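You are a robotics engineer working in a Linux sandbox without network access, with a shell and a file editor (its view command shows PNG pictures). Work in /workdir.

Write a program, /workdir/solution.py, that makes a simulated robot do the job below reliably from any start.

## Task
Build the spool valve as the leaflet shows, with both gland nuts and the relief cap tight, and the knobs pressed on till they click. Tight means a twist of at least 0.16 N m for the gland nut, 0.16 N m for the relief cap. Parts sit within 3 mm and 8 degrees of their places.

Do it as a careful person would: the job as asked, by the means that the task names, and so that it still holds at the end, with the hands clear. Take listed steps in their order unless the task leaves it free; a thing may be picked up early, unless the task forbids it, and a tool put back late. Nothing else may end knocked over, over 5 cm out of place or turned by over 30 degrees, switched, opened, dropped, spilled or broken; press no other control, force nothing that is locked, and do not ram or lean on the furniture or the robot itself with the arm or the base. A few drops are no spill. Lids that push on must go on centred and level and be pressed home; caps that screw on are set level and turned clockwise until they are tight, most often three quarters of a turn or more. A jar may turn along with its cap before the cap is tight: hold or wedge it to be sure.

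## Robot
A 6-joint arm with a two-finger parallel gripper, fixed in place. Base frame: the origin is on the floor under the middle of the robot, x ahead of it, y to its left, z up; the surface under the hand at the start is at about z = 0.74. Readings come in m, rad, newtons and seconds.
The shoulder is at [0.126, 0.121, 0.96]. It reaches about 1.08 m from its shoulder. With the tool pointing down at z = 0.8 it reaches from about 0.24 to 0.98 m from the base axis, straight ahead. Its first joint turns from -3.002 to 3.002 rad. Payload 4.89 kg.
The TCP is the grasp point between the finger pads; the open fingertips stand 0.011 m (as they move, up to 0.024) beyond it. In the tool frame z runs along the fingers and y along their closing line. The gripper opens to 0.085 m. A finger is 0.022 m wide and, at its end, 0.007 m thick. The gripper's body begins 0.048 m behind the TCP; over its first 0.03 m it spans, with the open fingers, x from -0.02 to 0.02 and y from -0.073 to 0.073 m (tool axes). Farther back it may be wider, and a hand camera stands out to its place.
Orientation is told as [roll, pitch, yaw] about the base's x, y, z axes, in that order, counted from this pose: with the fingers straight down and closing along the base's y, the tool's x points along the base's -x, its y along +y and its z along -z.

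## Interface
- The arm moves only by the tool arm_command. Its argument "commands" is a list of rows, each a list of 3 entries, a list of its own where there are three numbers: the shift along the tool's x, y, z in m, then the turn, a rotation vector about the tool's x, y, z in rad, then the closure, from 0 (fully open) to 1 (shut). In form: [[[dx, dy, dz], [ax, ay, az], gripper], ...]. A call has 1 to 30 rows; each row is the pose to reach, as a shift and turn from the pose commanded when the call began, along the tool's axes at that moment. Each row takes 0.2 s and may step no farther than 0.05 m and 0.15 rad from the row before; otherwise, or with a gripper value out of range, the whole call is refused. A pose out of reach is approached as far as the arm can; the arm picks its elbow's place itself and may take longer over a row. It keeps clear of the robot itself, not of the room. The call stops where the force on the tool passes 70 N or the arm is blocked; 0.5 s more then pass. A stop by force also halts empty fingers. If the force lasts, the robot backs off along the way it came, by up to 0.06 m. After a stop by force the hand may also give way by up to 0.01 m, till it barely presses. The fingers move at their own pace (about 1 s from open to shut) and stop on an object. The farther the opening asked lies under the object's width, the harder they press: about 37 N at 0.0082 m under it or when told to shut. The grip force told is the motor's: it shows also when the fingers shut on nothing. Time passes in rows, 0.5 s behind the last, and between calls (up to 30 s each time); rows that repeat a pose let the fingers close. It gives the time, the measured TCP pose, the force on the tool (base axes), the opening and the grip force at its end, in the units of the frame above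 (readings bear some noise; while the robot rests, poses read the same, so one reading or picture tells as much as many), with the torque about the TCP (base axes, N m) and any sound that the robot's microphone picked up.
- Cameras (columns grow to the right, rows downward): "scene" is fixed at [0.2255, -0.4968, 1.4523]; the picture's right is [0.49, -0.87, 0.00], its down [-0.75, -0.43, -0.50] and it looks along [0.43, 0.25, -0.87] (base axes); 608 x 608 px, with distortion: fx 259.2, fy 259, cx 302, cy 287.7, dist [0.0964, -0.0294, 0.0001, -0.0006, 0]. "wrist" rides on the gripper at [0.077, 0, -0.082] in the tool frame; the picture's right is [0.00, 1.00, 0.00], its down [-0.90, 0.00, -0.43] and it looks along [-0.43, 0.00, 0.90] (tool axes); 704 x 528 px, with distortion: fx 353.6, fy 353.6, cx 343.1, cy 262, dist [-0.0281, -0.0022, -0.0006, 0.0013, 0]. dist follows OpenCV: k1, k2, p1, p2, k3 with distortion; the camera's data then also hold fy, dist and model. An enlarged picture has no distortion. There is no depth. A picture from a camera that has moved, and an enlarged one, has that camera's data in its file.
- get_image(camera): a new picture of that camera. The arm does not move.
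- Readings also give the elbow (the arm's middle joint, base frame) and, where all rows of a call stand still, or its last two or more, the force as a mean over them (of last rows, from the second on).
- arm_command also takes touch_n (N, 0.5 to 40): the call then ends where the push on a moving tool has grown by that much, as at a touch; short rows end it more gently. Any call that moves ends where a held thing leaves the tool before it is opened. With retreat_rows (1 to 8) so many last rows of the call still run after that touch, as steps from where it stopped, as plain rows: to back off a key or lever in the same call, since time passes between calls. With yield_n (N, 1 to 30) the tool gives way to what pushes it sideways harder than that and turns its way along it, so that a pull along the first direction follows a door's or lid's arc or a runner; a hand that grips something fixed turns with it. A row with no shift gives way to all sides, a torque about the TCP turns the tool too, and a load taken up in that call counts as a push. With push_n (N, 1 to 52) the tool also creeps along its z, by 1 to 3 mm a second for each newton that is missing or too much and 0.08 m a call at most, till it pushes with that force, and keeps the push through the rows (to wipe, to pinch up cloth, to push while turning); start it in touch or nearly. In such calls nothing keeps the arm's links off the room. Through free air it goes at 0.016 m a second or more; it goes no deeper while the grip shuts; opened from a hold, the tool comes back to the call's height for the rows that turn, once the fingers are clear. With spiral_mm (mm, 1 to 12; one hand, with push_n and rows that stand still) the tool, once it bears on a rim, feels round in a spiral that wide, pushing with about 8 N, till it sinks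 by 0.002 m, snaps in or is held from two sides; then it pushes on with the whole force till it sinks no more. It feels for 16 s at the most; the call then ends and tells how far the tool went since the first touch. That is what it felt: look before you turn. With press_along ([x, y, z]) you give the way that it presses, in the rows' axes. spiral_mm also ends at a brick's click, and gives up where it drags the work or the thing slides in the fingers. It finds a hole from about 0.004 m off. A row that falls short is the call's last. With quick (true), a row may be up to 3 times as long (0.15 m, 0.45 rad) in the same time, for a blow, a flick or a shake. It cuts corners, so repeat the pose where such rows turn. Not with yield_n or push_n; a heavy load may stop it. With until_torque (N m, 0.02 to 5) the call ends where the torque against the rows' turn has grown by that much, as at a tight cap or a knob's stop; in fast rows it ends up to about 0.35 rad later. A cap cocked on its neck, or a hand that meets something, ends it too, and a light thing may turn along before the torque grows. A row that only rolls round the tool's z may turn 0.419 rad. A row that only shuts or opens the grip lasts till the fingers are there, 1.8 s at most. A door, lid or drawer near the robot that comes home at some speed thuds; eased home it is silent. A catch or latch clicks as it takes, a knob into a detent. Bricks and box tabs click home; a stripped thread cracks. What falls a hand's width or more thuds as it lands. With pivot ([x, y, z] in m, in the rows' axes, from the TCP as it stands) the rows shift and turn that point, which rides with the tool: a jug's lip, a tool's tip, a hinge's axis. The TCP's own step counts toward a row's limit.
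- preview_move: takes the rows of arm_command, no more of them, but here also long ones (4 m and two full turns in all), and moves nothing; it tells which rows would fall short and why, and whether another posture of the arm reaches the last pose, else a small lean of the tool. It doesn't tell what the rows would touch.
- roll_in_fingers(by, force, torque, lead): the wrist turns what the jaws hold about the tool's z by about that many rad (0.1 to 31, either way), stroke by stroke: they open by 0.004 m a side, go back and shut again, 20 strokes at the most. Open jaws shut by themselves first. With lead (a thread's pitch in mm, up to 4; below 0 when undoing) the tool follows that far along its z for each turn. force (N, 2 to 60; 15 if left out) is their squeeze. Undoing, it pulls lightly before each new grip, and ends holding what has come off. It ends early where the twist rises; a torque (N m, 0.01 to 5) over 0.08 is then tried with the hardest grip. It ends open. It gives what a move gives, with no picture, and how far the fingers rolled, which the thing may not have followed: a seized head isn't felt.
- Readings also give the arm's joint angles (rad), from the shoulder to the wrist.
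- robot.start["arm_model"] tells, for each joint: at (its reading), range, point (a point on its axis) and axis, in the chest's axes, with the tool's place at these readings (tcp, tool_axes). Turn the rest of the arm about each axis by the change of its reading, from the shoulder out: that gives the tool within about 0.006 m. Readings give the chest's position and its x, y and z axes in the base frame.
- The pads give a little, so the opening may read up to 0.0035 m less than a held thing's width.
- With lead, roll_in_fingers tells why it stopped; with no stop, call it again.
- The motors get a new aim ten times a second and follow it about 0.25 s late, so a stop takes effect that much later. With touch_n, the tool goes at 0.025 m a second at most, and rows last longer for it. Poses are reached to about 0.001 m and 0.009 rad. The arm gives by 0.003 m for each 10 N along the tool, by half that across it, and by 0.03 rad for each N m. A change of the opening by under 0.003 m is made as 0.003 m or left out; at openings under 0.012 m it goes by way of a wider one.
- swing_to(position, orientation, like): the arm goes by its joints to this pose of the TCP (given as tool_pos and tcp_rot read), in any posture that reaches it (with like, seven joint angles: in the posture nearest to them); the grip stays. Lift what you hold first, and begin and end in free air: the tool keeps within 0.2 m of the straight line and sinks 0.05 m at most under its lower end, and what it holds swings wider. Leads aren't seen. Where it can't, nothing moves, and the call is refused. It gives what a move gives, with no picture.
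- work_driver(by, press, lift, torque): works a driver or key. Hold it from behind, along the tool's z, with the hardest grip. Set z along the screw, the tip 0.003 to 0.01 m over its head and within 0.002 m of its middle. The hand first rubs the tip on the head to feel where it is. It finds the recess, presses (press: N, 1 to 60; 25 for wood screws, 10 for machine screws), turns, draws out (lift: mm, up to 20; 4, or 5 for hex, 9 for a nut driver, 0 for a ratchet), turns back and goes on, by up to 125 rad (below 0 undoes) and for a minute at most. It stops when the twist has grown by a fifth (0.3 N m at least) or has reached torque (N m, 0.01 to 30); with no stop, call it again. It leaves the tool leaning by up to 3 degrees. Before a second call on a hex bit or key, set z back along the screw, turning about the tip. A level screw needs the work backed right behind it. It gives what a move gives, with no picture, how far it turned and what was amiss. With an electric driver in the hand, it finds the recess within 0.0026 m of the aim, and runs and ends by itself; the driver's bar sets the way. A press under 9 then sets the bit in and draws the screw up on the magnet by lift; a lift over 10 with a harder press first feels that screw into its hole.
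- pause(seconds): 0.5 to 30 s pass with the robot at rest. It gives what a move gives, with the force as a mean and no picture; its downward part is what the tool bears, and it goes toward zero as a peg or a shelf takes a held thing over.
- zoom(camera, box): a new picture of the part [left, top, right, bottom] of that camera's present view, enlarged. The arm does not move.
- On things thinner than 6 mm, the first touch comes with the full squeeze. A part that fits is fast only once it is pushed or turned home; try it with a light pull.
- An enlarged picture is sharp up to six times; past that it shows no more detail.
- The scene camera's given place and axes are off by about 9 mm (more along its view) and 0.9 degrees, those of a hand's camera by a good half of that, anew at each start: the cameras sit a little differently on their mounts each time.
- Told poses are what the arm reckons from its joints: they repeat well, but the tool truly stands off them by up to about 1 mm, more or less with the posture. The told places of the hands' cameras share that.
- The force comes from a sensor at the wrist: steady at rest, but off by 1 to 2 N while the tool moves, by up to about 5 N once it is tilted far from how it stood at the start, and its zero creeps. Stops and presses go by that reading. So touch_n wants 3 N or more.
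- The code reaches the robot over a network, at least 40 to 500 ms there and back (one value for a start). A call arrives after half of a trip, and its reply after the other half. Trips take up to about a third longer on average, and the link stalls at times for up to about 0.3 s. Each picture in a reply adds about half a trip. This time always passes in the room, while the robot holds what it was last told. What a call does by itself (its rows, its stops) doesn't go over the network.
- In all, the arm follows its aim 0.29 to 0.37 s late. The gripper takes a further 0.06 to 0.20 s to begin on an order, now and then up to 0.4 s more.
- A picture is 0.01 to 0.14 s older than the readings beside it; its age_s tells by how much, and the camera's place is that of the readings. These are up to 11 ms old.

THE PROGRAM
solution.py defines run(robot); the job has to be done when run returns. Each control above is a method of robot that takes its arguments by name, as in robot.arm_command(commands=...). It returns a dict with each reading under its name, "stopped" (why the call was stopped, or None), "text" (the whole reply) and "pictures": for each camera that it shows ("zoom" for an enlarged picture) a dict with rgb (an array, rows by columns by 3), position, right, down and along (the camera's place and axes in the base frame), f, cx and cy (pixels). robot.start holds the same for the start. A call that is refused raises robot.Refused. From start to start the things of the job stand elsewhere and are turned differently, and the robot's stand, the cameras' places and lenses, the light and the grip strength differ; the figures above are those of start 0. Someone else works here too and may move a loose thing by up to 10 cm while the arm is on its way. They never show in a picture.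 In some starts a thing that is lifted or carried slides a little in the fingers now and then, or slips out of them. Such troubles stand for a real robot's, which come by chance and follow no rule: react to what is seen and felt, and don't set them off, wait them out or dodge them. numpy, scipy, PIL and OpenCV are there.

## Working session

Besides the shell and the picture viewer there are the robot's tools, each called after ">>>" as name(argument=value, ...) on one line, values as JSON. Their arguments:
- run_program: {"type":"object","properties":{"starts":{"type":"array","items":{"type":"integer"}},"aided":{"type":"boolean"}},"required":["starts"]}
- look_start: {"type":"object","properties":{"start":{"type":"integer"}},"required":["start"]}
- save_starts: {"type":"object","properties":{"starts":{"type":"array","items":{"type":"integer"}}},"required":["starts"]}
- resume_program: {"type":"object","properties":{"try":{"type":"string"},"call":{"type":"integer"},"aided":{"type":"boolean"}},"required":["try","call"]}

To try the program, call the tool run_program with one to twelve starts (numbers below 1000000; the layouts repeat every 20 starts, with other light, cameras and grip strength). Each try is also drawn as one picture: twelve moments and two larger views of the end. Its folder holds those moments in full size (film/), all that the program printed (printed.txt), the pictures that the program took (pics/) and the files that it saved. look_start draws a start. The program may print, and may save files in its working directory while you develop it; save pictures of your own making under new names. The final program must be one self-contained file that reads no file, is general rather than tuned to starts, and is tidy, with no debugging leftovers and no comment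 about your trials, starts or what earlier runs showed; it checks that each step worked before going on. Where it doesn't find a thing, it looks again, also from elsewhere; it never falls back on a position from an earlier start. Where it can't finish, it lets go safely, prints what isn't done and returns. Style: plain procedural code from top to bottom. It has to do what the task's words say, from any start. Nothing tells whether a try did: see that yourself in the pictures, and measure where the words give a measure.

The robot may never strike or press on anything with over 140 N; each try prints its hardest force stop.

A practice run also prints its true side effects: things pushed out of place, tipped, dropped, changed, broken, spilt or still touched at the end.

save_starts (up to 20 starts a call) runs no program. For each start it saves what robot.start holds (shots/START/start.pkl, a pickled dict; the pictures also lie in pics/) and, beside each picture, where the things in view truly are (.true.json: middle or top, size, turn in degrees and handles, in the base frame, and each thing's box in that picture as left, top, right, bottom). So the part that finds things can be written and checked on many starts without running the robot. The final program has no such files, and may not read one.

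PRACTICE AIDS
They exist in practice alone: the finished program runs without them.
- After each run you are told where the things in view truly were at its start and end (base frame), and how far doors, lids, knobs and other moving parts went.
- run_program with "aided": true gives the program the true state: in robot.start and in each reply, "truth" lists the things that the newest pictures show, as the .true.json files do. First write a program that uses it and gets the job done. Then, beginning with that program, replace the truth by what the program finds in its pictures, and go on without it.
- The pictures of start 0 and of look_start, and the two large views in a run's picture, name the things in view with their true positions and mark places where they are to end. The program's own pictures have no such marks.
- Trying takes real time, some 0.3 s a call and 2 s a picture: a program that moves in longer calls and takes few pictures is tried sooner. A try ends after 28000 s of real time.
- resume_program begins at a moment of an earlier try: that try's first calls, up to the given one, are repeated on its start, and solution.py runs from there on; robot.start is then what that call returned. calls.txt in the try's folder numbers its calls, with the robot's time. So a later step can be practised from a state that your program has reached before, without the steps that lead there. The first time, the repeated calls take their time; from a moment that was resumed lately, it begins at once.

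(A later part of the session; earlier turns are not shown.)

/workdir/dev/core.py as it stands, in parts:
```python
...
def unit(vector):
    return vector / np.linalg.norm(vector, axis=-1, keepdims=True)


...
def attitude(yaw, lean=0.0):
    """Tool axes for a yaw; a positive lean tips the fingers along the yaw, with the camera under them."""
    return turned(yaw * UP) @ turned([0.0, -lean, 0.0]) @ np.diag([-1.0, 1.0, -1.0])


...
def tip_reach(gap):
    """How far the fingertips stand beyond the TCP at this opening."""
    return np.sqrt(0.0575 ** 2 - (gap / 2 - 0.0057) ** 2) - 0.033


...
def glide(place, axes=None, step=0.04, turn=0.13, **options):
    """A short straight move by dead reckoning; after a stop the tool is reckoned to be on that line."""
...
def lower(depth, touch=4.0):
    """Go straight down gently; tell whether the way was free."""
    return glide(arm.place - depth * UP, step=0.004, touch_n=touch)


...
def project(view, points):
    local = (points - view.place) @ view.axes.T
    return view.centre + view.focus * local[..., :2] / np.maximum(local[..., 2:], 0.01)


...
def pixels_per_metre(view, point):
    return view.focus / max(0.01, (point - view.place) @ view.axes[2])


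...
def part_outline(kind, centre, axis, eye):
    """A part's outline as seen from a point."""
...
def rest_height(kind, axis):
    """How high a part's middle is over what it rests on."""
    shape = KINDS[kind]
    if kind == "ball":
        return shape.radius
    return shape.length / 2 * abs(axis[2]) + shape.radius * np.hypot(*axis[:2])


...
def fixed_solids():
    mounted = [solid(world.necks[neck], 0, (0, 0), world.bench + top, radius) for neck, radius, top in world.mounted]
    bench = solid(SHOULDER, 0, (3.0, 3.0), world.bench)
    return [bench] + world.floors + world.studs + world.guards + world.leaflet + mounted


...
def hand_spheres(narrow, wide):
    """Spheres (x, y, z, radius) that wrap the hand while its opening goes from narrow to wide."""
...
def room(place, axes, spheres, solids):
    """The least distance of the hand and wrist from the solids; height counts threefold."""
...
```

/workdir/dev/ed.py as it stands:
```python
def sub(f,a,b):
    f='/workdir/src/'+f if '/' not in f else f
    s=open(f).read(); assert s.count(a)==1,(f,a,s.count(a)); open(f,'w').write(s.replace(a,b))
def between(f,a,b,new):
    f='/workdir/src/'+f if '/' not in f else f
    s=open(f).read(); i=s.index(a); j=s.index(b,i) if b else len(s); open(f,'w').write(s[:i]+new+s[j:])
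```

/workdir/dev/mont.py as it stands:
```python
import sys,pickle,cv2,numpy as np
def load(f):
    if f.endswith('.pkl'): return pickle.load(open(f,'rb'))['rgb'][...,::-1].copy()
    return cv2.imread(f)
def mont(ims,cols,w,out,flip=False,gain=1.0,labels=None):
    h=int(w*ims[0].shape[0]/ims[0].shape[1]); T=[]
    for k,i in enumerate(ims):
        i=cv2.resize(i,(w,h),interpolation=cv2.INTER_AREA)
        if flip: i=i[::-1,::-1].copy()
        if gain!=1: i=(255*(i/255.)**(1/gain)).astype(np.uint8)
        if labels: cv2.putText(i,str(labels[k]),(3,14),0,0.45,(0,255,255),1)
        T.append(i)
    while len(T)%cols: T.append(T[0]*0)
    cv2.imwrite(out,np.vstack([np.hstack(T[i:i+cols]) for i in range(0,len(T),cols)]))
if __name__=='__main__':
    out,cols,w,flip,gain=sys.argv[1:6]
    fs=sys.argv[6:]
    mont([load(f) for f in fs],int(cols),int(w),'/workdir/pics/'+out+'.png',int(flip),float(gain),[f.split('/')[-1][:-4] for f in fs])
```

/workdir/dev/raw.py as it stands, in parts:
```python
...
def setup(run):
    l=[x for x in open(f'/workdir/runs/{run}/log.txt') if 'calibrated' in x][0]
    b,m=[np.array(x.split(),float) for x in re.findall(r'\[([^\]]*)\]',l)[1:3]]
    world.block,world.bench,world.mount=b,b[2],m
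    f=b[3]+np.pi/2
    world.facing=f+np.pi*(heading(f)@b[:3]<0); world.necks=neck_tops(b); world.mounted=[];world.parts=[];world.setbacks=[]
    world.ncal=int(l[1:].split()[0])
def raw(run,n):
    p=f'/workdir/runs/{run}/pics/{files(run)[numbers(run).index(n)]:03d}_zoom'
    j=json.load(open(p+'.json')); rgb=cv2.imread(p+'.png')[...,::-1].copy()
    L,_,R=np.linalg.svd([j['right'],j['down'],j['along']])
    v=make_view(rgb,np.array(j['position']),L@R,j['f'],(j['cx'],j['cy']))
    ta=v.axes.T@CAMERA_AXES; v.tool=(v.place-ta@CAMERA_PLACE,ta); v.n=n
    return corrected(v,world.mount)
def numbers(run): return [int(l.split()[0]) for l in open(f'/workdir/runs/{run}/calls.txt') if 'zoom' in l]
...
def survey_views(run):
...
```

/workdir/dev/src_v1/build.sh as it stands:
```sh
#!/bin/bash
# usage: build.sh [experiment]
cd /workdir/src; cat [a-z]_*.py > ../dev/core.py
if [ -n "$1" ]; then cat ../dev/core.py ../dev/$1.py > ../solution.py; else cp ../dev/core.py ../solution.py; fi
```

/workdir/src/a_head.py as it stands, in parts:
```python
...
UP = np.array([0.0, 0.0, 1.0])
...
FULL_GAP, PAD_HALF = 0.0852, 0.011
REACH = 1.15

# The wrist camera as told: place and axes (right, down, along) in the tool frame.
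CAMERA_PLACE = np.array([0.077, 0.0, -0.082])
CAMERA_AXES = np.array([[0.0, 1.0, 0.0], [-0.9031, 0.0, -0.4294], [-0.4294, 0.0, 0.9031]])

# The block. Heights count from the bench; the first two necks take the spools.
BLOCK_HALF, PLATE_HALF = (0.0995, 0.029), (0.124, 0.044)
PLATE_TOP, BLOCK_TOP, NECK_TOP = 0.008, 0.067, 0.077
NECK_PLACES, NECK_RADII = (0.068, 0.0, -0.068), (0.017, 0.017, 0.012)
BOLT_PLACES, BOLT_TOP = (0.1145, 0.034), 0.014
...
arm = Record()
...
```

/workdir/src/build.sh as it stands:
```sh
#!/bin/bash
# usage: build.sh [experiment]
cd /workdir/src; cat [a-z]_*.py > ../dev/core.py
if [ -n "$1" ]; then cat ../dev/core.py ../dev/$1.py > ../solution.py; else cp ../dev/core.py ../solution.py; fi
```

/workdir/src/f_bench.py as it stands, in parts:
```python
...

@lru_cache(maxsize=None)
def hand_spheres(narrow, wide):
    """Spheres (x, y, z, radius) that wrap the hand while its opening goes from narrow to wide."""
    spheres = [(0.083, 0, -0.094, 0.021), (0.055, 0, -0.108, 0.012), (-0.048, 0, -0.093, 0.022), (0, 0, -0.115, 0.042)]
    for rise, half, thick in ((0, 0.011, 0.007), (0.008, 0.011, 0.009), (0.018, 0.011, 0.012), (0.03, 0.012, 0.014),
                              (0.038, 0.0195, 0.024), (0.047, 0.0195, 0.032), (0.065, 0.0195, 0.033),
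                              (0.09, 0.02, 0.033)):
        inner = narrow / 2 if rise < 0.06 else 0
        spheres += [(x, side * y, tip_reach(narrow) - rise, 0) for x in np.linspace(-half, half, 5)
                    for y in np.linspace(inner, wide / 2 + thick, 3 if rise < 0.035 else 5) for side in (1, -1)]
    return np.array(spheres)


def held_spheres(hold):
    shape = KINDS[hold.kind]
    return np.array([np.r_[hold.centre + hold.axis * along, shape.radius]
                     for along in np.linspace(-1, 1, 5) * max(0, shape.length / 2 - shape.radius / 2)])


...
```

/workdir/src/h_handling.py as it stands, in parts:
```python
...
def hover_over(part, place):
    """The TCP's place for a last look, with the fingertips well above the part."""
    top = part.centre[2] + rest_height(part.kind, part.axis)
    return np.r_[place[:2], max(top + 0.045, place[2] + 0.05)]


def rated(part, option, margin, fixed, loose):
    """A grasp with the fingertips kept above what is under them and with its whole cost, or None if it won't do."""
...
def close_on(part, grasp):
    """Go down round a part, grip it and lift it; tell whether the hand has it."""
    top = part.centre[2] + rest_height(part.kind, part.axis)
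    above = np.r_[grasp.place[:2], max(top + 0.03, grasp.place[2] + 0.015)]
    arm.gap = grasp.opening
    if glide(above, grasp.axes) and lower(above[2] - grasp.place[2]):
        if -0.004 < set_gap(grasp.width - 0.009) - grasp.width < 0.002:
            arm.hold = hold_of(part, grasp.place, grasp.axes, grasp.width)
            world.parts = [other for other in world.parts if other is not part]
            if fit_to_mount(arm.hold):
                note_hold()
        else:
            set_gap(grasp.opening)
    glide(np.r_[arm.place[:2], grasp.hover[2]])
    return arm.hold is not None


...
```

```bash
cd /workdir; for s in 42 46 58; do echo "== $s"; python3 - <<EOF
import re
L=open('runs/023_start$s/log.txt').read().splitlines()
last=''
for l in L:
    if 'TUMBLED' in l: at=l.split('at ')[1]; c=l.split()[0]
    if 'true:' in l:
        T=eval(l.split('true: ')[1]); p=[float(x)/1000 for x in at.strip('()').split()]
        t=min(T,key=lambda t:(t[1][0]-p[0])**2+(t[1][1]-p[1])**2) if T else None
        last='%s] fell %s'%(c,'-' if t is None else 'tilt %d z %.3f d %.2f'%(t[2],t[1][2],((t[1][0]-p[0])**2+(t[1][1]-p[1])**2)**.5))
    if 'RESULT' in l: print(last,re.sub(r'true\[.*(tilt \d+).*',r'\1',l.split('RESULT')[1])); last=''
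EOF
done; grep -n "STOP" runs/023_start42/log.txt | grep -v "left the tool" | cut -c1-250
```

```text
== 42
[73] fell tilt 0 z 0.753 d 0.17  knob rounds 1 calls 7 tilt 0
[107] fell tilt 180 z 0.752 d 0.06  cap rounds 5 calls 32 tilt 0
[161] fell tilt 19 z 0.754 d 0.05  nut rounds 1 calls 8 tilt 19
[196] fell tilt 180 z 0.765 d 0.04  knob rounds 5 calls 33 tilt 0
[255] fell tilt 180 z 0.752 d 0.07  cap rounds 5 calls 32 tilt 0
[320] fell tilt 90 z 0.750 d 0.06  spool rounds 9 calls 63 tilt 0
[410] fell tilt 180 z 0.765 d 0.03  knob rounds 5 calls 33 tilt 0
[465] fell tilt 90 z 0.756 d 0.17  cap rounds 3 calls 20 tilt 0
[507] fell tilt 46 z 0.760 d 0.01  nut rounds 5 calls 40 tilt 146
[575] fell tilt 0 z 0.748 d 0.11  plunger rounds 4 calls 42 tilt 0
[659] fell tilt 86 z 0.753 d 0.17  knob rounds 3 calls 20 tilt 0
[701] fell tilt 180 z 0.752 d 0.17  cap rounds 5 calls 35 tilt 0
[784] fell tilt 0 z 0.747 d 0.03  nut rounds 1 calls 7 tilt 0
[827] fell tilt 94 z 0.760 d 0.05  spool rounds 3 calls 20 tilt 0
== 46
[73] fell tilt 180 z 0.753 d 0.04  knob rounds 5 calls 32 tilt 0
[133] fell tilt 0 z 0.752 d 0.11  cap rounds 1 calls 7 tilt 0
[168] fell tilt 0 z 0.747 d 0.04  nut rounds 1 calls 7 tilt 0
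[198] fell tilt 86 z 0.753 d 0.07  knob rounds 3 calls 22 tilt 0
[247] fell tilt 180 z 0.752 d 0.08  cap rounds 5 calls 32 tilt 0
[306] fell tilt 84 z 0.754 d 0.09  spool rounds 1 calls 7 tilt 0
[342] fell tilt 180 z 0.753 d 0.04  knob rounds 5 calls 32 tilt 0
[401] fell tilt 180 z 0.764 d 0.04  cap rounds 5 calls 35 tilt 1
[474] fell tilt 0 z 0.747 d 0.03  nut rounds 1 calls 7 tilt 0
[508] fell tilt 0 z 0.760 d 0.05  plunger rounds 1 calls 7 tilt 0
[542] fell tilt 0 z 0.753 d 0.14  knob rounds 1 calls 7 tilt 0
[572] fell tilt 90 z 0.756 d 0.01  cap rounds 3 calls 20 tilt 0
[619] fell tilt 43 z 0.759 d 0.02  nut rounds 10 calls 132 tilt 0
[778] fell tilt 85 z 0.753 d 0.15  spool rounds 6 calls 34 tilt 0
== 58
[72] fell tilt 0 z 0.753 d 0.10  knob rounds 1 calls 7 tilt 0
[106] fell tilt 0 z 0.764 d 0.01  cap rounds 1 calls 7 tilt 0
[135] fell tilt 0 z 0.747 d 0.04  nut rounds 1 calls 7 tilt 0
[168] fell tilt 143 z 0.755 d 0.06  knob rounds 1 calls 7 tilt 157
[196] fell tilt 180 z 0.764 d 0.05  cap rounds 5 calls 33 tilt 0
[269] fell tilt 90 z 0.750 d 0.06  spool rounds 4 calls 33 tilt 0
[354] fell tilt 0 z 0.753 d 0.21  knob rounds 1 calls 7 tilt 0
[384] fell tilt 0 z 0.752 d 0.16  cap rounds 7 calls 51 tilt 0
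[462] fell tilt 0 z 0.747 d 0.13  nut rounds 5 calls 34 tilt 0
[522] fell tilt 0 z 0.748 d 0.14  plunger rounds 5 calls 33 tilt 0
[582] fell tilt 0 z 0.753 d 0.26  knob rounds 12 calls 356 tilt 0
[965] fell tilt 0 z 0.752 d 0.26  cap rounds 5 calls 34 tilt 0
[1027] fell tilt 0 z 0.747 d 0.47  nut rounds 1 calls 7 tilt 0
[1057] fell tilt 0 z 0.779 d 0.25  spool rounds 1 calls 7 tilt 0
290:[592 1344]   !! STOP stopped in row 2: the force on the tool passed its limit at 70 N (the readings are from after the stop); the commanded pose is now the measured one [0.7413, 0.1059, 0.7951] [1.4, -0.4, -1.1]
```

```bash
cd /workdir; cat > dev/sh.sh <<'EOF'
#!/bin/bash
# usage: sh.sh RUNDIR from to [width]
awk -v a=$2 -v b=$3 '{n=substr($1,2)+0; if(n>=a&&n<=b) print}' /workdir/runs/$1/log.txt | grep -v -E "^\[[0-9 ]*\] +(true:|TRIAL)" | sed -E 's/^\[([0-9]+) [0-9]+\]/\1/; s/ +/ /g; s/ cpu [0-9.]+$//; s/stopped in row [0-9]+: //; s/; the commanded pose is now the measured one//; s/ yaw -?[0-9.]+\]/]/; s/true\[[a-z ]+ err/T[/' | cut -c1-${4:-170}
EOF
chmod +x dev/sh.sh; dev/sh.sh 023_start42 161 170; echo; dev/sh.sh 023_start42 507 548; echo; dev/sh.sh 023_start42 575 600; echo; dev/sh.sh 023_start58 168 176
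```

```text
161 TUMBLED at (780.1 27.4 820.7)
161 SEARCH near (780.1 27.4 820.7)

507 TUMBLED at (585.9 187.6 811.9)
507 SEARCH near (585.9 187.6 811.9)
519 parts (cpu 17): relief spring (597 -267 750) 0.81; spring (675 171 759) 0.74; plunger (765 73 748) 0.74; spring (806 185 751) 0.73; nut (575 -328 748) 0.72; cap (466 
519 pick nut (586.6 197.8 747.9) ax [ 0. 0. -1.] s=0.43
519 grasp cost 0.35 tilt 1.6 lean -0.95 yaw 1.05 width 42 open 56 space 13.7
522 close nut (585.8 199.9 747.9) ax [ 0. 0. -1.] s=0.33 rival 0.30 moved (-0.8 2.1 0.0) T[ (0.8 2.9 -12.1) tilt 46]
522 grasp cost 0.05 tilt 1.6 lean -0.95 yaw 1.05 width 42 open 56 space 15.4
529 touch (24.0) F [ 2.1 0.9 -0.2] T 0.07 gap 43.1 z 58.6
529 put !! NOT PUT
531 touch (24.0) F [2.2 0.7 0.2] T 0.11 gap 43.1 z 32.8
534 put nut (585.8 250.6 761.4) ax [0.59 0.81 0. ] s=0.70
534 pick nut (585.8 250.6 761.4) ax [0.59 0.81 0. ] s=0.70
534 grasp cost 0.99 tilt 0.0 lean -0.95 yaw 0.94 width 42 open 56 space 56.4
537 close nut (578.3 240.4 747.9) ax [0. 0. 1.] s=0.56 rival 0.53 moved (-7.5 -10.2 -13.5) !! TURNED T[ (0.3 -1.6 -10.1) tilt 145]
537 grasp cost 0.30 tilt 0.0 lean -0.00 yaw 0.26 width 42 open 56 space 40.0
539 close nut (583.5 242.6 747.9) ax [ 0. 0. -1.] s=0.34 rival 0.30 moved (5.2 2.2 0.0) !! TURNED T[ (5.5 0.6 -10.1) tilt 145]
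539 grasp cost 0.33 tilt 1.6 lean -0.95 yaw 0.26 width 42 open 56 space 18.8
541 close nut (577.7 240.3 747.9) ax [0. 0. 1.] s=0.51 rival 0.40 moved (-5.8 -2.3 0.0) !! TURNED T[ (-0.3 -1.7 -10.1) tilt 145]
541 grasp cost 0.30 tilt 0.0 lean -0.00 yaw 0.26 width 42 open 56 space 40.3
541 SEARCH near (577.7 240.3 747.9)

575 TUMBLED at (757.5 180.0 815.0)
575 SEARCH near (757.5 180.0 815.0)
586 parts (cpu 22): relief spring (597 -267 750) 0.81; spring (675 172 759) 0.79; spring (806 185 751) 0.74; nut (575 -328 748) 0.72; cap (466 -229 752) 0.70; nut (591 28
586 pick plunger (740.1 128.1 748.4) ax [0. 0. 1.] s=0.59
586 grasp cost 0.30 tilt 0.0 lean -0.00 yaw -0.00 width 16 open 30 space 40.4
588 close plunger (740.1 127.9 748.4) ax [-0.06 1. 0. ] s=0.57 rival 0.48 moved (-0.0 -0.3 0.0) !! TURNED T[ (-23.9 54.9 0.4) tilt 0]
588 grasp cost 1.71 tilt 0.0 lean -0.95 yaw -1.51 width 16 open 22 space 37.8
591 close plunger (740.1 128.0 748.4) ax [-0.07 1. 0. ] s=0.62 rival 0.55 moved (0.1 0.1 0.0) T[ (-23.9 55.0 0.4) tilt 0]
591 grasp cost 1.40 tilt 0.0 lean -0.95 yaw -1.50 width 16 open 22 space 37.3
592 !! STOP the force on the tool passed its limit at 70 N (the readings are from after the stop) [0.7413, 0.1059, 0.7951] [1.4, -0.4, -1.1]
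593 !! MISSED
593 SEARCH near (740.1 128.0 748.4)

168 TUMBLED at (351.9 -508.8 814.7)
168 SEARCH near (351.9 -508.8 814.7)
174 parts (cpu 14): relief spring (375 -779 751) 0.76; nut (520 -634 749) 0.72; cap (689 -209 753) 0.70; spring (777 -431 752) 0.70; nut (407 -380 749) 0.69; plunger (349
174 pick knob (363.9 -567.3 754.3) ax [0. 0. 1.] s=0.46
174 grasp cost 0.03 tilt 0.0 lean -0.00 yaw -0.79 width 26 open 40 space 42.7
176 close knob (365.8 -568.7 754.3) ax [0. 0. 1.] s=0.36 rival 0.39 moved (1.9 -1.5 0.0) T[ (-0.2 -1.7 -0.7) tilt 143]
176 grasp cost 0.03 tilt 0.0 lean -0.00 yaw -0.79 width 26 open 40 space 45.0
```

```bash
cd /workdir; ls runs/023_start42/v1[6][0-9]* runs/023_start42/v5[0-9][0-9]* runs/023_start58/v17[0-6]* | xargs -n1 basename | tr '\n' ' '; python3 dev/mont.py m 5 360 0 1.3 $(ls runs/023_start42/v16[0-9]* runs/023_start42/v5[0-4][0-9]* runs/023_start42/v5[7-9][0-9]* runs/023_start58/v17[0-6]*)
```

```text
v503_hold_nut.jpg v522_close_nut.jpg v537_close_nut.jpg v539_close_nut.jpg v541_close_nut.jpg v554_close_nut.jpg v558_hold_nut.jpg v567_close_plunger.jpg v571_hold_plunger.jpg v588_close_plunger.jpg v591_close_plunger.jpg v176_close_knob.jpg ls: cannot access 'runs/023_start42/v1[6][0-9]*': No such file or directory
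ls: cannot access 'runs/023_start42/v16[0-9]*': No such file or directory
```

View /workdir/pics/m.png

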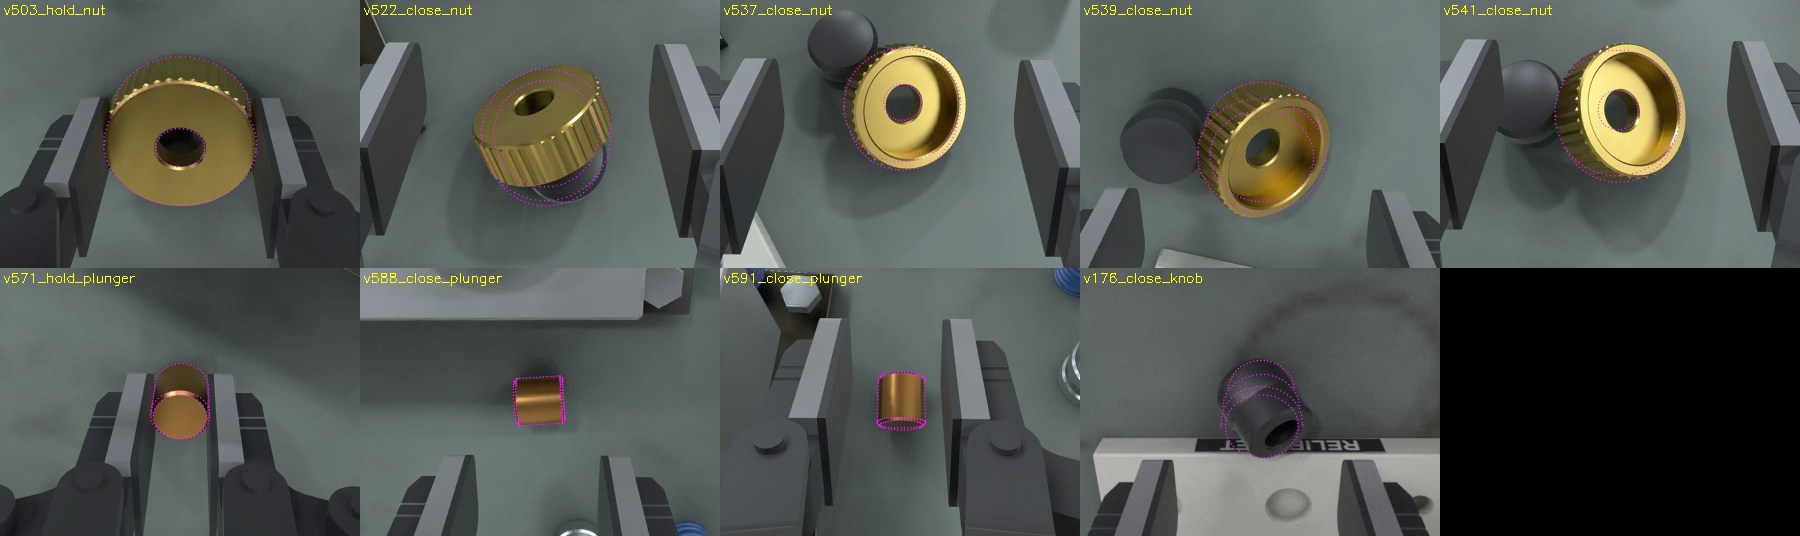

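```bash
cd /workdir; dev/sh.sh 023_start42 586 586 900 | head -1; dev/sh.sh 023_start42 593 606 900 | cut -c1-700; grep -n -E "^(58[6-9]|59[0-4]) " runs/023_start42/calls.txt; ls runs/023_start42/film; cd dev; cat > k9.py <<'EOF'
from raw import *
run='023_start42';setup(run); cal,S=survey_views(run)
N=[n for n in numbers(run) if 574<n<606]; print(N)
ims=[]
for n in N:
    v=raw(run,n); im=(255*(v.rgb[...,::-1]/255.)**.8).astype(np.uint8).copy()
    place=np.array([0.7413,0.1059,0.788]); axes=attitude(-1.5,-0.95)
    for s in hand_spheres(0.016,0.022):
        p=place+axes@s[:3]
        cv2.circle(im,tuple(project(v,p).astype(int).tolist()),max(1,int(s[3]*pixels_per_metre(v,p))),(0,255,255),1)
    cv2.putText(im,str(n),(5,25),0,.9,(0,0,255),2)
    ims.append(cv2.resize(im,(440,330)))
ims=ims[:12]
while len(ims)%4: ims.append(ims[0]*0)
cv2.imwrite('/workdir/pics/k9.png',np.vstack([np.hstack(ims[i:i+4]) for i in range(0,len(ims),4)]))
for z in (0.81,0.795,0.786,0.762):
    print(z,[round(room(np.r_[place[:2],z],axes,hand_spheres(0.016,0.022),[s]),4) for s in fixed_solids()])
EOF
python3 k9.py
```

```text
586 parts (cpu 22): relief spring (597 -267 750) 0.81; spring (675 172 759) 0.79; spring (806 185 751) 0.74; nut (575 -328 748) 0.72; cap (466 -229 752) 0.70; nut (591 287 748)INV 0.69; spool (806 142 780) 0.62; knob (585 210 753) 0.61; sleeve (585 77 754)L 0.60; plunger (740 128 748) 0.59; spool (546 -70 780) 0.58; ball (529 34 748) 0.57; sleeve (475 217 768) 0.49; spool (626 -26 758)L 0.36?; knob (652 170 761)L 0.36
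593 !! MISSED
593 SEARCH near (740.1 128.0 748.4)
605 parts (cpu 25): relief spring (597 -267 750) 0.81; spring (806 185 751) 0.73; nut (575 -328 748) 0.72; spring (675 172 759) 0.71; cap (466 -229 752) 0.70; nut (591 286 748)INV 0.70; spool (806 142 780) 0.65; knob (585 210 753) 0.59; spool (546 -70 780) 0.58; sleeve (585 77 754)L 0.58; ball (529 34 748) 0.57; plunger (740 128 748)L 0.55; sleeve (475 217 768) 0.49; knob (652 167 761)L 0.44; ball (701 -61 756) 0.37?; spool (557 -61 780) 0.36?
605 !! NOT PICKED F [ 0.5 -0.2 -0.2] T 0.00 gap 85.1
605 pick plunger (740.4 128.3 748.4) ax [1. 0.06 0. ] s=0.55
605 grasp cost 3.33 tilt 1.6 lean -0.00 yaw 0.06 width 16 open 30 space 40.2
586:586 1310.1 s zoom
587:587 1336.9 s arm_command
588:588 1337.0 s zoom
589:589 1341.8 s arm_command
590:590 1342.9 s arm_command
591:591 1343.0 s zoom
592:592 1344.5 s arm_command
593:593 1345.7 s arm_command
594:594 1350.1 s arm_command
00_0s.png
01_48s.png
02_94s.png
03_174s.png
04_279s.png
05_448s.png
06_632s.png
07_992s.png
08_1172s.png
09_1408s.png
10_1756s.png
11_2001s.png
[577, 579, 581, 583, 586, 588, 591, 596, 598, 600, 602, 605]
0.81 [0.1393, 0.116, 0.0058, 0.1396, 0.1874, 0.141, 0.1843, 0.1581, 0.1103, 0.032, 0.0188, 0.0514, 0.136, 0.1801, 0.1555, 0.1072, 0.0865, 0.3004, 0.4141]
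0.795 [0.0943, 0.0714, 0.0054, 0.1105, 0.1531, 0.1147, 0.1512, 0.1178, 0.0738, 0.0265, 0.0188, 0.0344, 0.1085, 0.1461, 0.1143, 0.069, 0.0735, 0.3004, 0.3896]
0.786 [0.0673, 0.0451, 0.0046, 0.0989, 0.1357, 0.1052, 0.1347, 0.0957, 0.0579, 0.0232, 0.0188, 0.0336, 0.0984, 0.1289, 0.0914, 0.0517, 0.0623, 0.3004, 0.375]
0.762 [-0.0047, 0.0091, 0.0042, 0.0821, 0.1099, 0.0963, 0.1126, 0.0607, 0.0411, 0.0232, 0.0184, 0.0302, 0.0893, 0.1056, 0.0537, 0.0342, 0.058, 0.3004, 0.3363]
```

View /workdir/pics/k9.png

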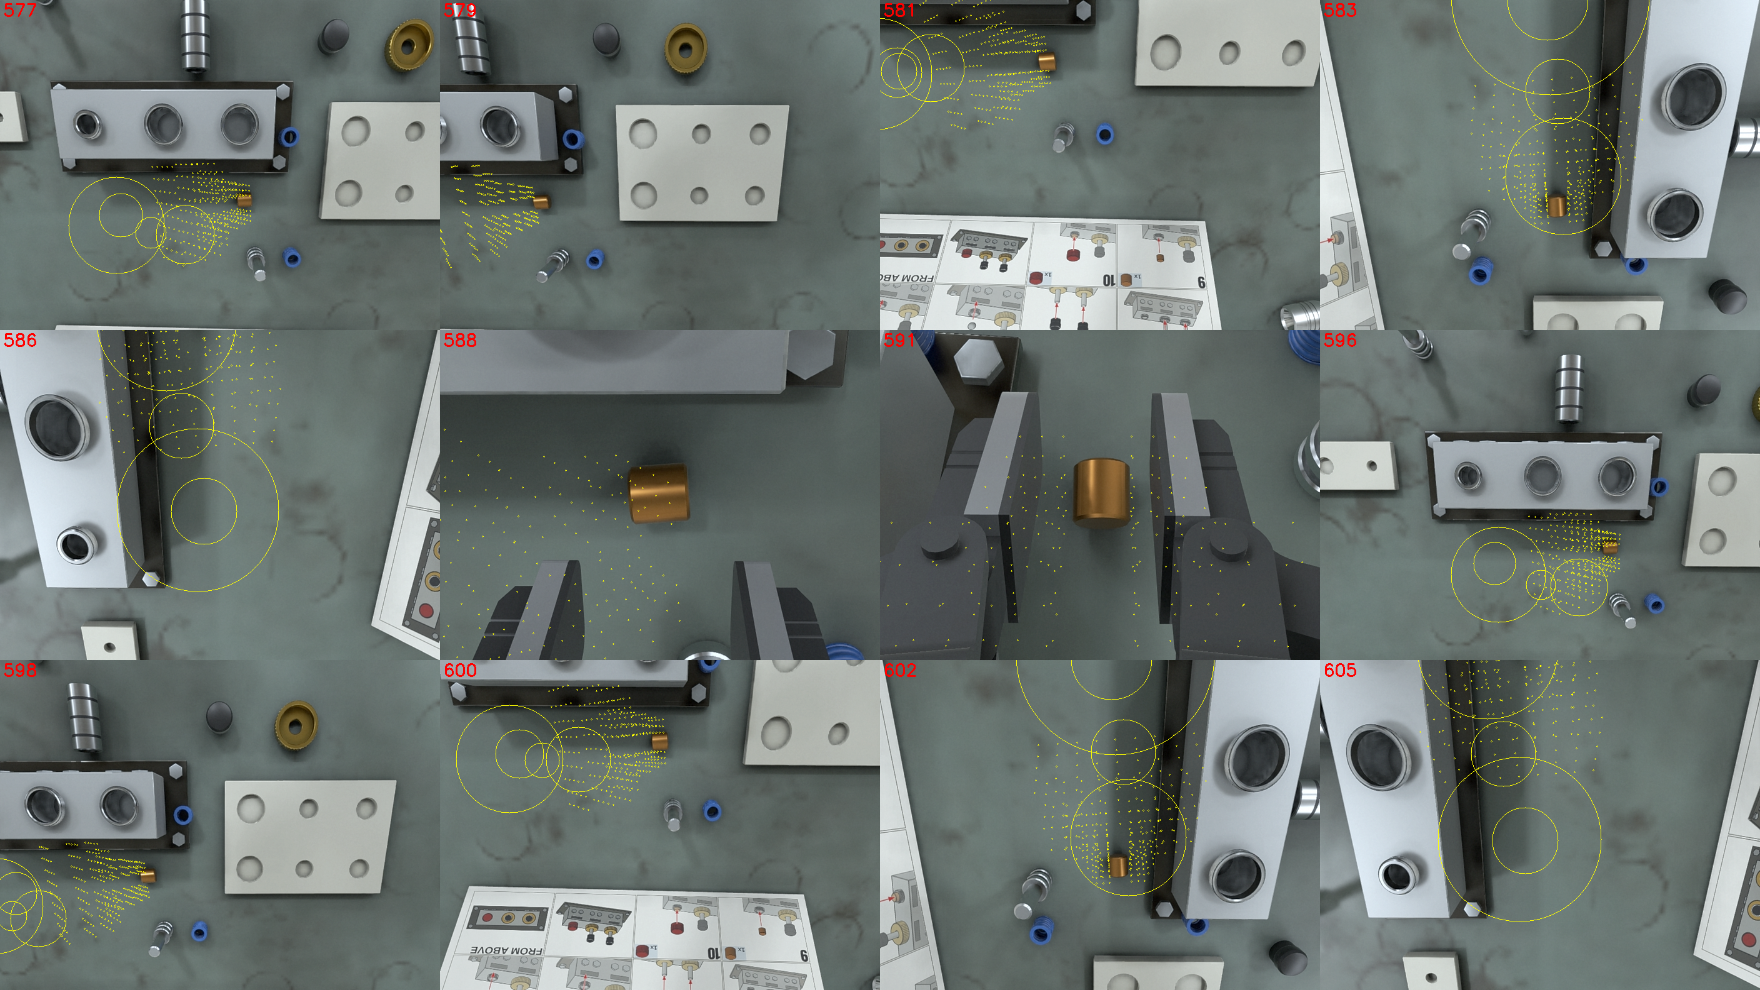

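```bash
cd /workdir/dev; python3 - <<'EOF'
from ed import *
between('f_bench.py','@lru_cache(maxsize=None)\ndef hand_spheres','def held_spheres','''@lru_cache(maxsize=None)
def hand_spheres(narrow, wide):
    """Spheres (x, y, z, radius) that wrap the hand while its opening goes from narrow to wide."""
    spheres = list(HAND_BULGES)
    for rise, half_depth, half_width, share in HAND_SECTIONS:
        ys = np.linspace(narrow / 2 if rise < 0.055 else 0, half_width + share * wide / 2, 3 if rise < 0.035 else 6)
        spheres += [(x, side * y, tip_reach(narrow) - rise, 0)
                    for x, y, side in product(np.linspace(-half_depth, half_depth, 5), ys, (1, -1))]
    return np.array(spheres)


''')
sub('a_head.py','''REACH = 1.15
''','''REACH = 1.15

# The hand's shape: spheres (x, y, z, radius) for the camera and the body, and sections through the fingers
# (distance from the tips, half depth, half width when shut, and the share of the opening that adds to it).
HAND_BULGES = ((0.083, 0, -0.094, 0.021), (0.055, 0, -0.108, 0.012), (-0.048, 0, -0.093, 0.022), (0, 0, -0.115, 0.042))
HAND_SECTIONS = ((0, 0.011, 0.007, 1), (0.008, 0.011, 0.009, 1), (0.018, 0.011, 0.012, 1), (0.03, 0.012, 0.014, 1),
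                 (0.038, 0.0195, 0.024, 1), (0.047, 0.0195, 0.032, 1), (0.06, 0.0195, 0.042, 0.76),
                 (0.072, 0.0195, 0.053, 0.5), (0.084, 0.0195, 0.064, 0.24), (0.095, 0.02, 0.065, 0.22),
                 (0.11, 0.02, 0.05, 0.55))
''')
sub('h_handling.py','''    top = part.centre[2] + rest_height(part.kind, part.axis)
    above = np.r_[grasp.place[:2], max(top + 0.03, grasp.place[2] + 0.015)]
    arm.gap = grasp.opening
    if glide(above, grasp.axes) and lower(above[2] - grasp.place[2]):
''','''    arm.gap = grasp.opening
    if glide(grasp.hover - 0.005 * UP, grasp.axes) and lower(arm.place[2] - grasp.place[2]):
''')
EOF
python3 - <<'EOF'
import re,glob,numpy as np,collections
S=collections.defaultdict(list)
for f in glob.glob('/workdir/runs/02[0123]*/log.txt'):
    for l in open(f):
        m=re.search(r'^\[(\d+).* note ([a-z ]+) \(.*seen-off \(([^)]*)\) s=([\d.-]+).*?(?:tilt (\d+))?( yaw.*)?$',l.strip())
        if m:
            t=int(m[5]) if m[5] else -1
            S[m[2]].append((float(m[4]),t,f.split('/')[-2],m[1],m[3]))
for k,v in S.items():
    good=[x for x in v if x[1] in(0,1,2) or (x[1]>177 and k not in('nut','cap','knob','spool'))]
    print(k,len(good),np.round(np.percentile([x[0] for x in good],(0,5,50,100)),2),[x for x in v if x not in good])
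C=collections.defaultdict(list)
for f in glob.glob('/workdir/runs/02[0123]*/log.txt'):
    for l in open(f):
        m=re.search(r'^\[(\d+).* close ([a-z ]+) \(.*ax \[([^\]]*)\] s=([\d.-]+) rival ([\d.-]+).* err \(([^)]*)\) tilt (\d+)',l.strip())
        if m and np.abs(np.array(m[6].split(),float)).max()<20 and float(m[4])>.1:
            az=float(m[3].split()[2]); t=int(m[7]); est=round(np.degrees(np.arccos(az)))
            ok=abs(est-t)<8 or (m[2] not in('nut','cap','knob','spool') and abs(180-est-t)<8) or m[2]=='ball'
            C[m[2],est if ok else 'bad'].append((float(m[4]),float(m[5]),est,t,f.split('/')[-2][4:],m[1]))
for k,v in sorted(C.items(),key=str):
    if k[1]=='bad': print(k,v)
    else: print(k,len(v),np.round(np.percentile([x[0] for x in v],(0,5,50)),2),'margin',np.round(np.percentile([x[0]-x[1] for x in v],(0,5,50)),2))
EOF
```

```text
sleeve 47 [0.56 0.56 0.59 0.65] []
spring 45 [0.63 0.69 0.72 0.76] []
spool 60 [0.56 0.6  0.64 0.71] []
nut 63 [0.61 0.63 0.67 0.69] [(0.57, 19, '023_start42', '180', '1.6 -0.6 -2.9'), (0.49, 146, '023_start42', '558', '-2.1 0.5 -0.2')]
knob 66 [0.41 0.45 0.5  0.62] [(0.32, 157, '023_start58', '180', '-0.6 0.3 1.4')]
ball 14 [0.42 0.44 0.48 0.56] [(0.46, 3, '022_start18', '409', '-1.2 0.3 2.1'), (0.45, 3, '022_start15', '393', '-1.2 0.3 1.9'), (0.48, 3, '022_start27', '396', '-1.1 0.5 1.4'), (0.46, 5, '022_start21', '476', '-1.1 0.3 1.7'), (0.44, 5, '021_start0', '480', '0.9 -0.7 -1.7'), (0.45, 5, '022_start14', '471', '0.0 0.2 0.2'), (0.48, 4, '021_start8', '455', '-1.0 0.2 1.4')]
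relief spring 21 [0.58 0.66 0.73 0.76] [(0.09, -1, '022_start23', '437', '-1.8 0.6 -1.5')]
plunger 28 [0.07 0.65 0.7  0.74] []
cap 46 [0.53 0.53 0.57 0.6 ] []
('ball', 0) 21 [0.42 0.45 0.51] margin [0.42 0.45 0.51]
('cap', 0) 46 [0.58 0.61 0.65] margin [0.07 0.08 0.12]
('cap', 180) 7 [0.55 0.58 0.72] margin [0.07 0.1  0.18]
('cap', 90) 9 [0.53 0.56 0.66] margin [0.06 0.08 0.14]
('knob', 'bad') [(0.36, 0.39, 0, 143, 'start58', '176')]
('knob', 0) 65 [0.51 0.58 0.63] margin [0.13 0.17 0.21]
('knob', 180) 5 [0.6  0.61 0.65] margin [0.04 0.04 0.07]
('knob', 90) 8 [0.31 0.31 0.34] margin [0.   0.   0.05]
('nut', 'bad') [(0.15, 0.15, 0, 43, 'start46', '633'), (0.22, 0.21, 0, 43, 'start46', '647'), (0.46, 0.38, 0, 43, 'start46', '661'), (0.4, 0.24, 180, 43, 'start46', '663'), (0.45, 0.38, 90, 43, 'start46', '665'), (0.46, 0.38, 0, 43, 'start46', '679'), (0.46, 0.4, 0, 43, 'start46', '681'), (0.42, 0.35, 0, 43, 'start46', '683'), (0.46, 0.39, 0, 43, 'start46', '697'), (0.24, 0.25, 0, 43, 'start46', '700'), (0.46, 0.39, 0, 43, 'start46', '714'), (0.4, 0.37, 0, 43, 'start46', '716'), (0.48, 0.41, 0, 43, 'start46', '718'), (0.27, 0.24, 0, 43, 'start46', '733'), (0.36, 0.33, 0, 43, 'start46', '747'), (0.5, 0.43, 0, 19, 'start42', '176'), (0.33, 0.3, 180, 46, 'start42', '522'), (0.56, 0.53, 0, 145, 'start42', '537'), (0.34, 0.3, 180, 145, 'start42', '539'), (0.51, 0.4, 0, 145, 'start42', '541'), (0.41, 0.45, 0, 145, 'start42', '554')]
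('nut', 0) 68 [0.59 0.59 0.64] margin [0.14 0.15 0.17]
('nut', 180) 2 [0.59 0.59 0.63] margin [0.03 0.03 0.05]
('nut', 90) 2 [0.66 0.66 0.66] margin [0.1 0.1 0.1]
('plunger', 'bad') [(0.6, 0.56, 90, 0, 'start14', '498')]
('plunger', 0) 29 [0.54 0.65 0.69] margin [-0.02  0.12  0.23]
('relief spring', 0) 25 [0.29 0.71 0.8 ] margin [0.17 0.18 0.45]
('relief spring', 90) 5 [0.6  0.6  0.66] margin [0.29 0.3  0.35]
('sleeve', 0) 48 [0.59 0.61 0.67] margin [0.36 0.39 0.45]
('sleeve', 90) 11 [0.57 0.58 0.67] margin [0.2  0.23 0.51]
('spool', 0) 62 [0.44 0.53 0.61] margin [0.27 0.33 0.58]
('spool', 90) 13 [0.33 0.37 0.44] margin [0.13 0.15 0.27]
('spring', 0) 49 [0.69 0.69 0.73] margin [0.24 0.26 0.41]
('spring', 90) 9 [0.56 0.56 0.61] margin [0.22 0.22 0.33]
```

```bash
cd /workdir; dev/sh.sh 023_start58 582 660 150 | grep -v grasp | head -50
```

```text
582 TUMBLED at (419.7 -504.2 803.3)
582 SEARCH near (419.7 -504.2 803.3)
594 parts (cpu 22): relief spring (375 -778 751) 0.76; spring (613 -518 752) 0.75; plunger (492 -350 749) 0.71; nut (520 -634 749) 0.71; cap (661 -237
594 SURVEY 0
629 parts (cpu 52): relief spring (375 -778 751) 0.76; spring (613 -518 752) 0.74; nut (520 -635 749) 0.71; nut (294 -550 749) 0.71; spring (777 -432 
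629 SURVEY 1
```

```bash
cd /workdir/dev; cat > k10.py <<'EOF'
from raw import *
import sys,pickle
def closes(kind,want):
    out=[]
    for f in sorted(glob.glob('/workdir/runs/02[3-9]*/log.txt')):
        run=f.split('/')[-2]
        for l in open(f):
            m=re.search(r'^\[(\d+) .* close %s \(([^)]*)\) ax \[([^\]]*)\] s=([\d.]+)'%kind,l)
            if m:
                c=np.array(m[2].split(),float)/1000; a=np.array(m[3].split(),float)
                if want(a) and float(m[4])>.2: out.append((run,int(m[1]),c,unit(a)))
    return out
if __name__=='__main__':
    ims=[]
    for run,n,c,a in closes('knob',lambda a:abs(a[2])<.5)[:8]+closes('spool',lambda a:abs(a[2])<.5)[:0]:
        setup(run); v=raw(run,n); r=int(.024*pixels_per_metre(v,c)); u=project(v,c)
        M=np.array([[220/r,0,220-u[0]*220/r],[0,220/r,220-u[1]*220/r]])
        im=cv2.warpAffine((255*(v.rgb[...,::-1]/255.)**.6).astype(np.uint8),M,(440,440))
        o=part_outline('knob',c,a,v.place)
        for q,w in zip(project(v,o[0]),o[2]):
            if w>0: cv2.circle(im,tuple(np.rint(M@np.r_[q,1]).astype(int).tolist()),1,(255,0,255),-1)
        ims.append(im)
    cv2.imwrite('/workdir/pics/k10.png',np.vstack([np.hstack(ims[i:i+4]) for i in range(0,8,4)]))
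EOF
../src/build.sh dbg; python3 k10.py
```

```text
(no output)
```

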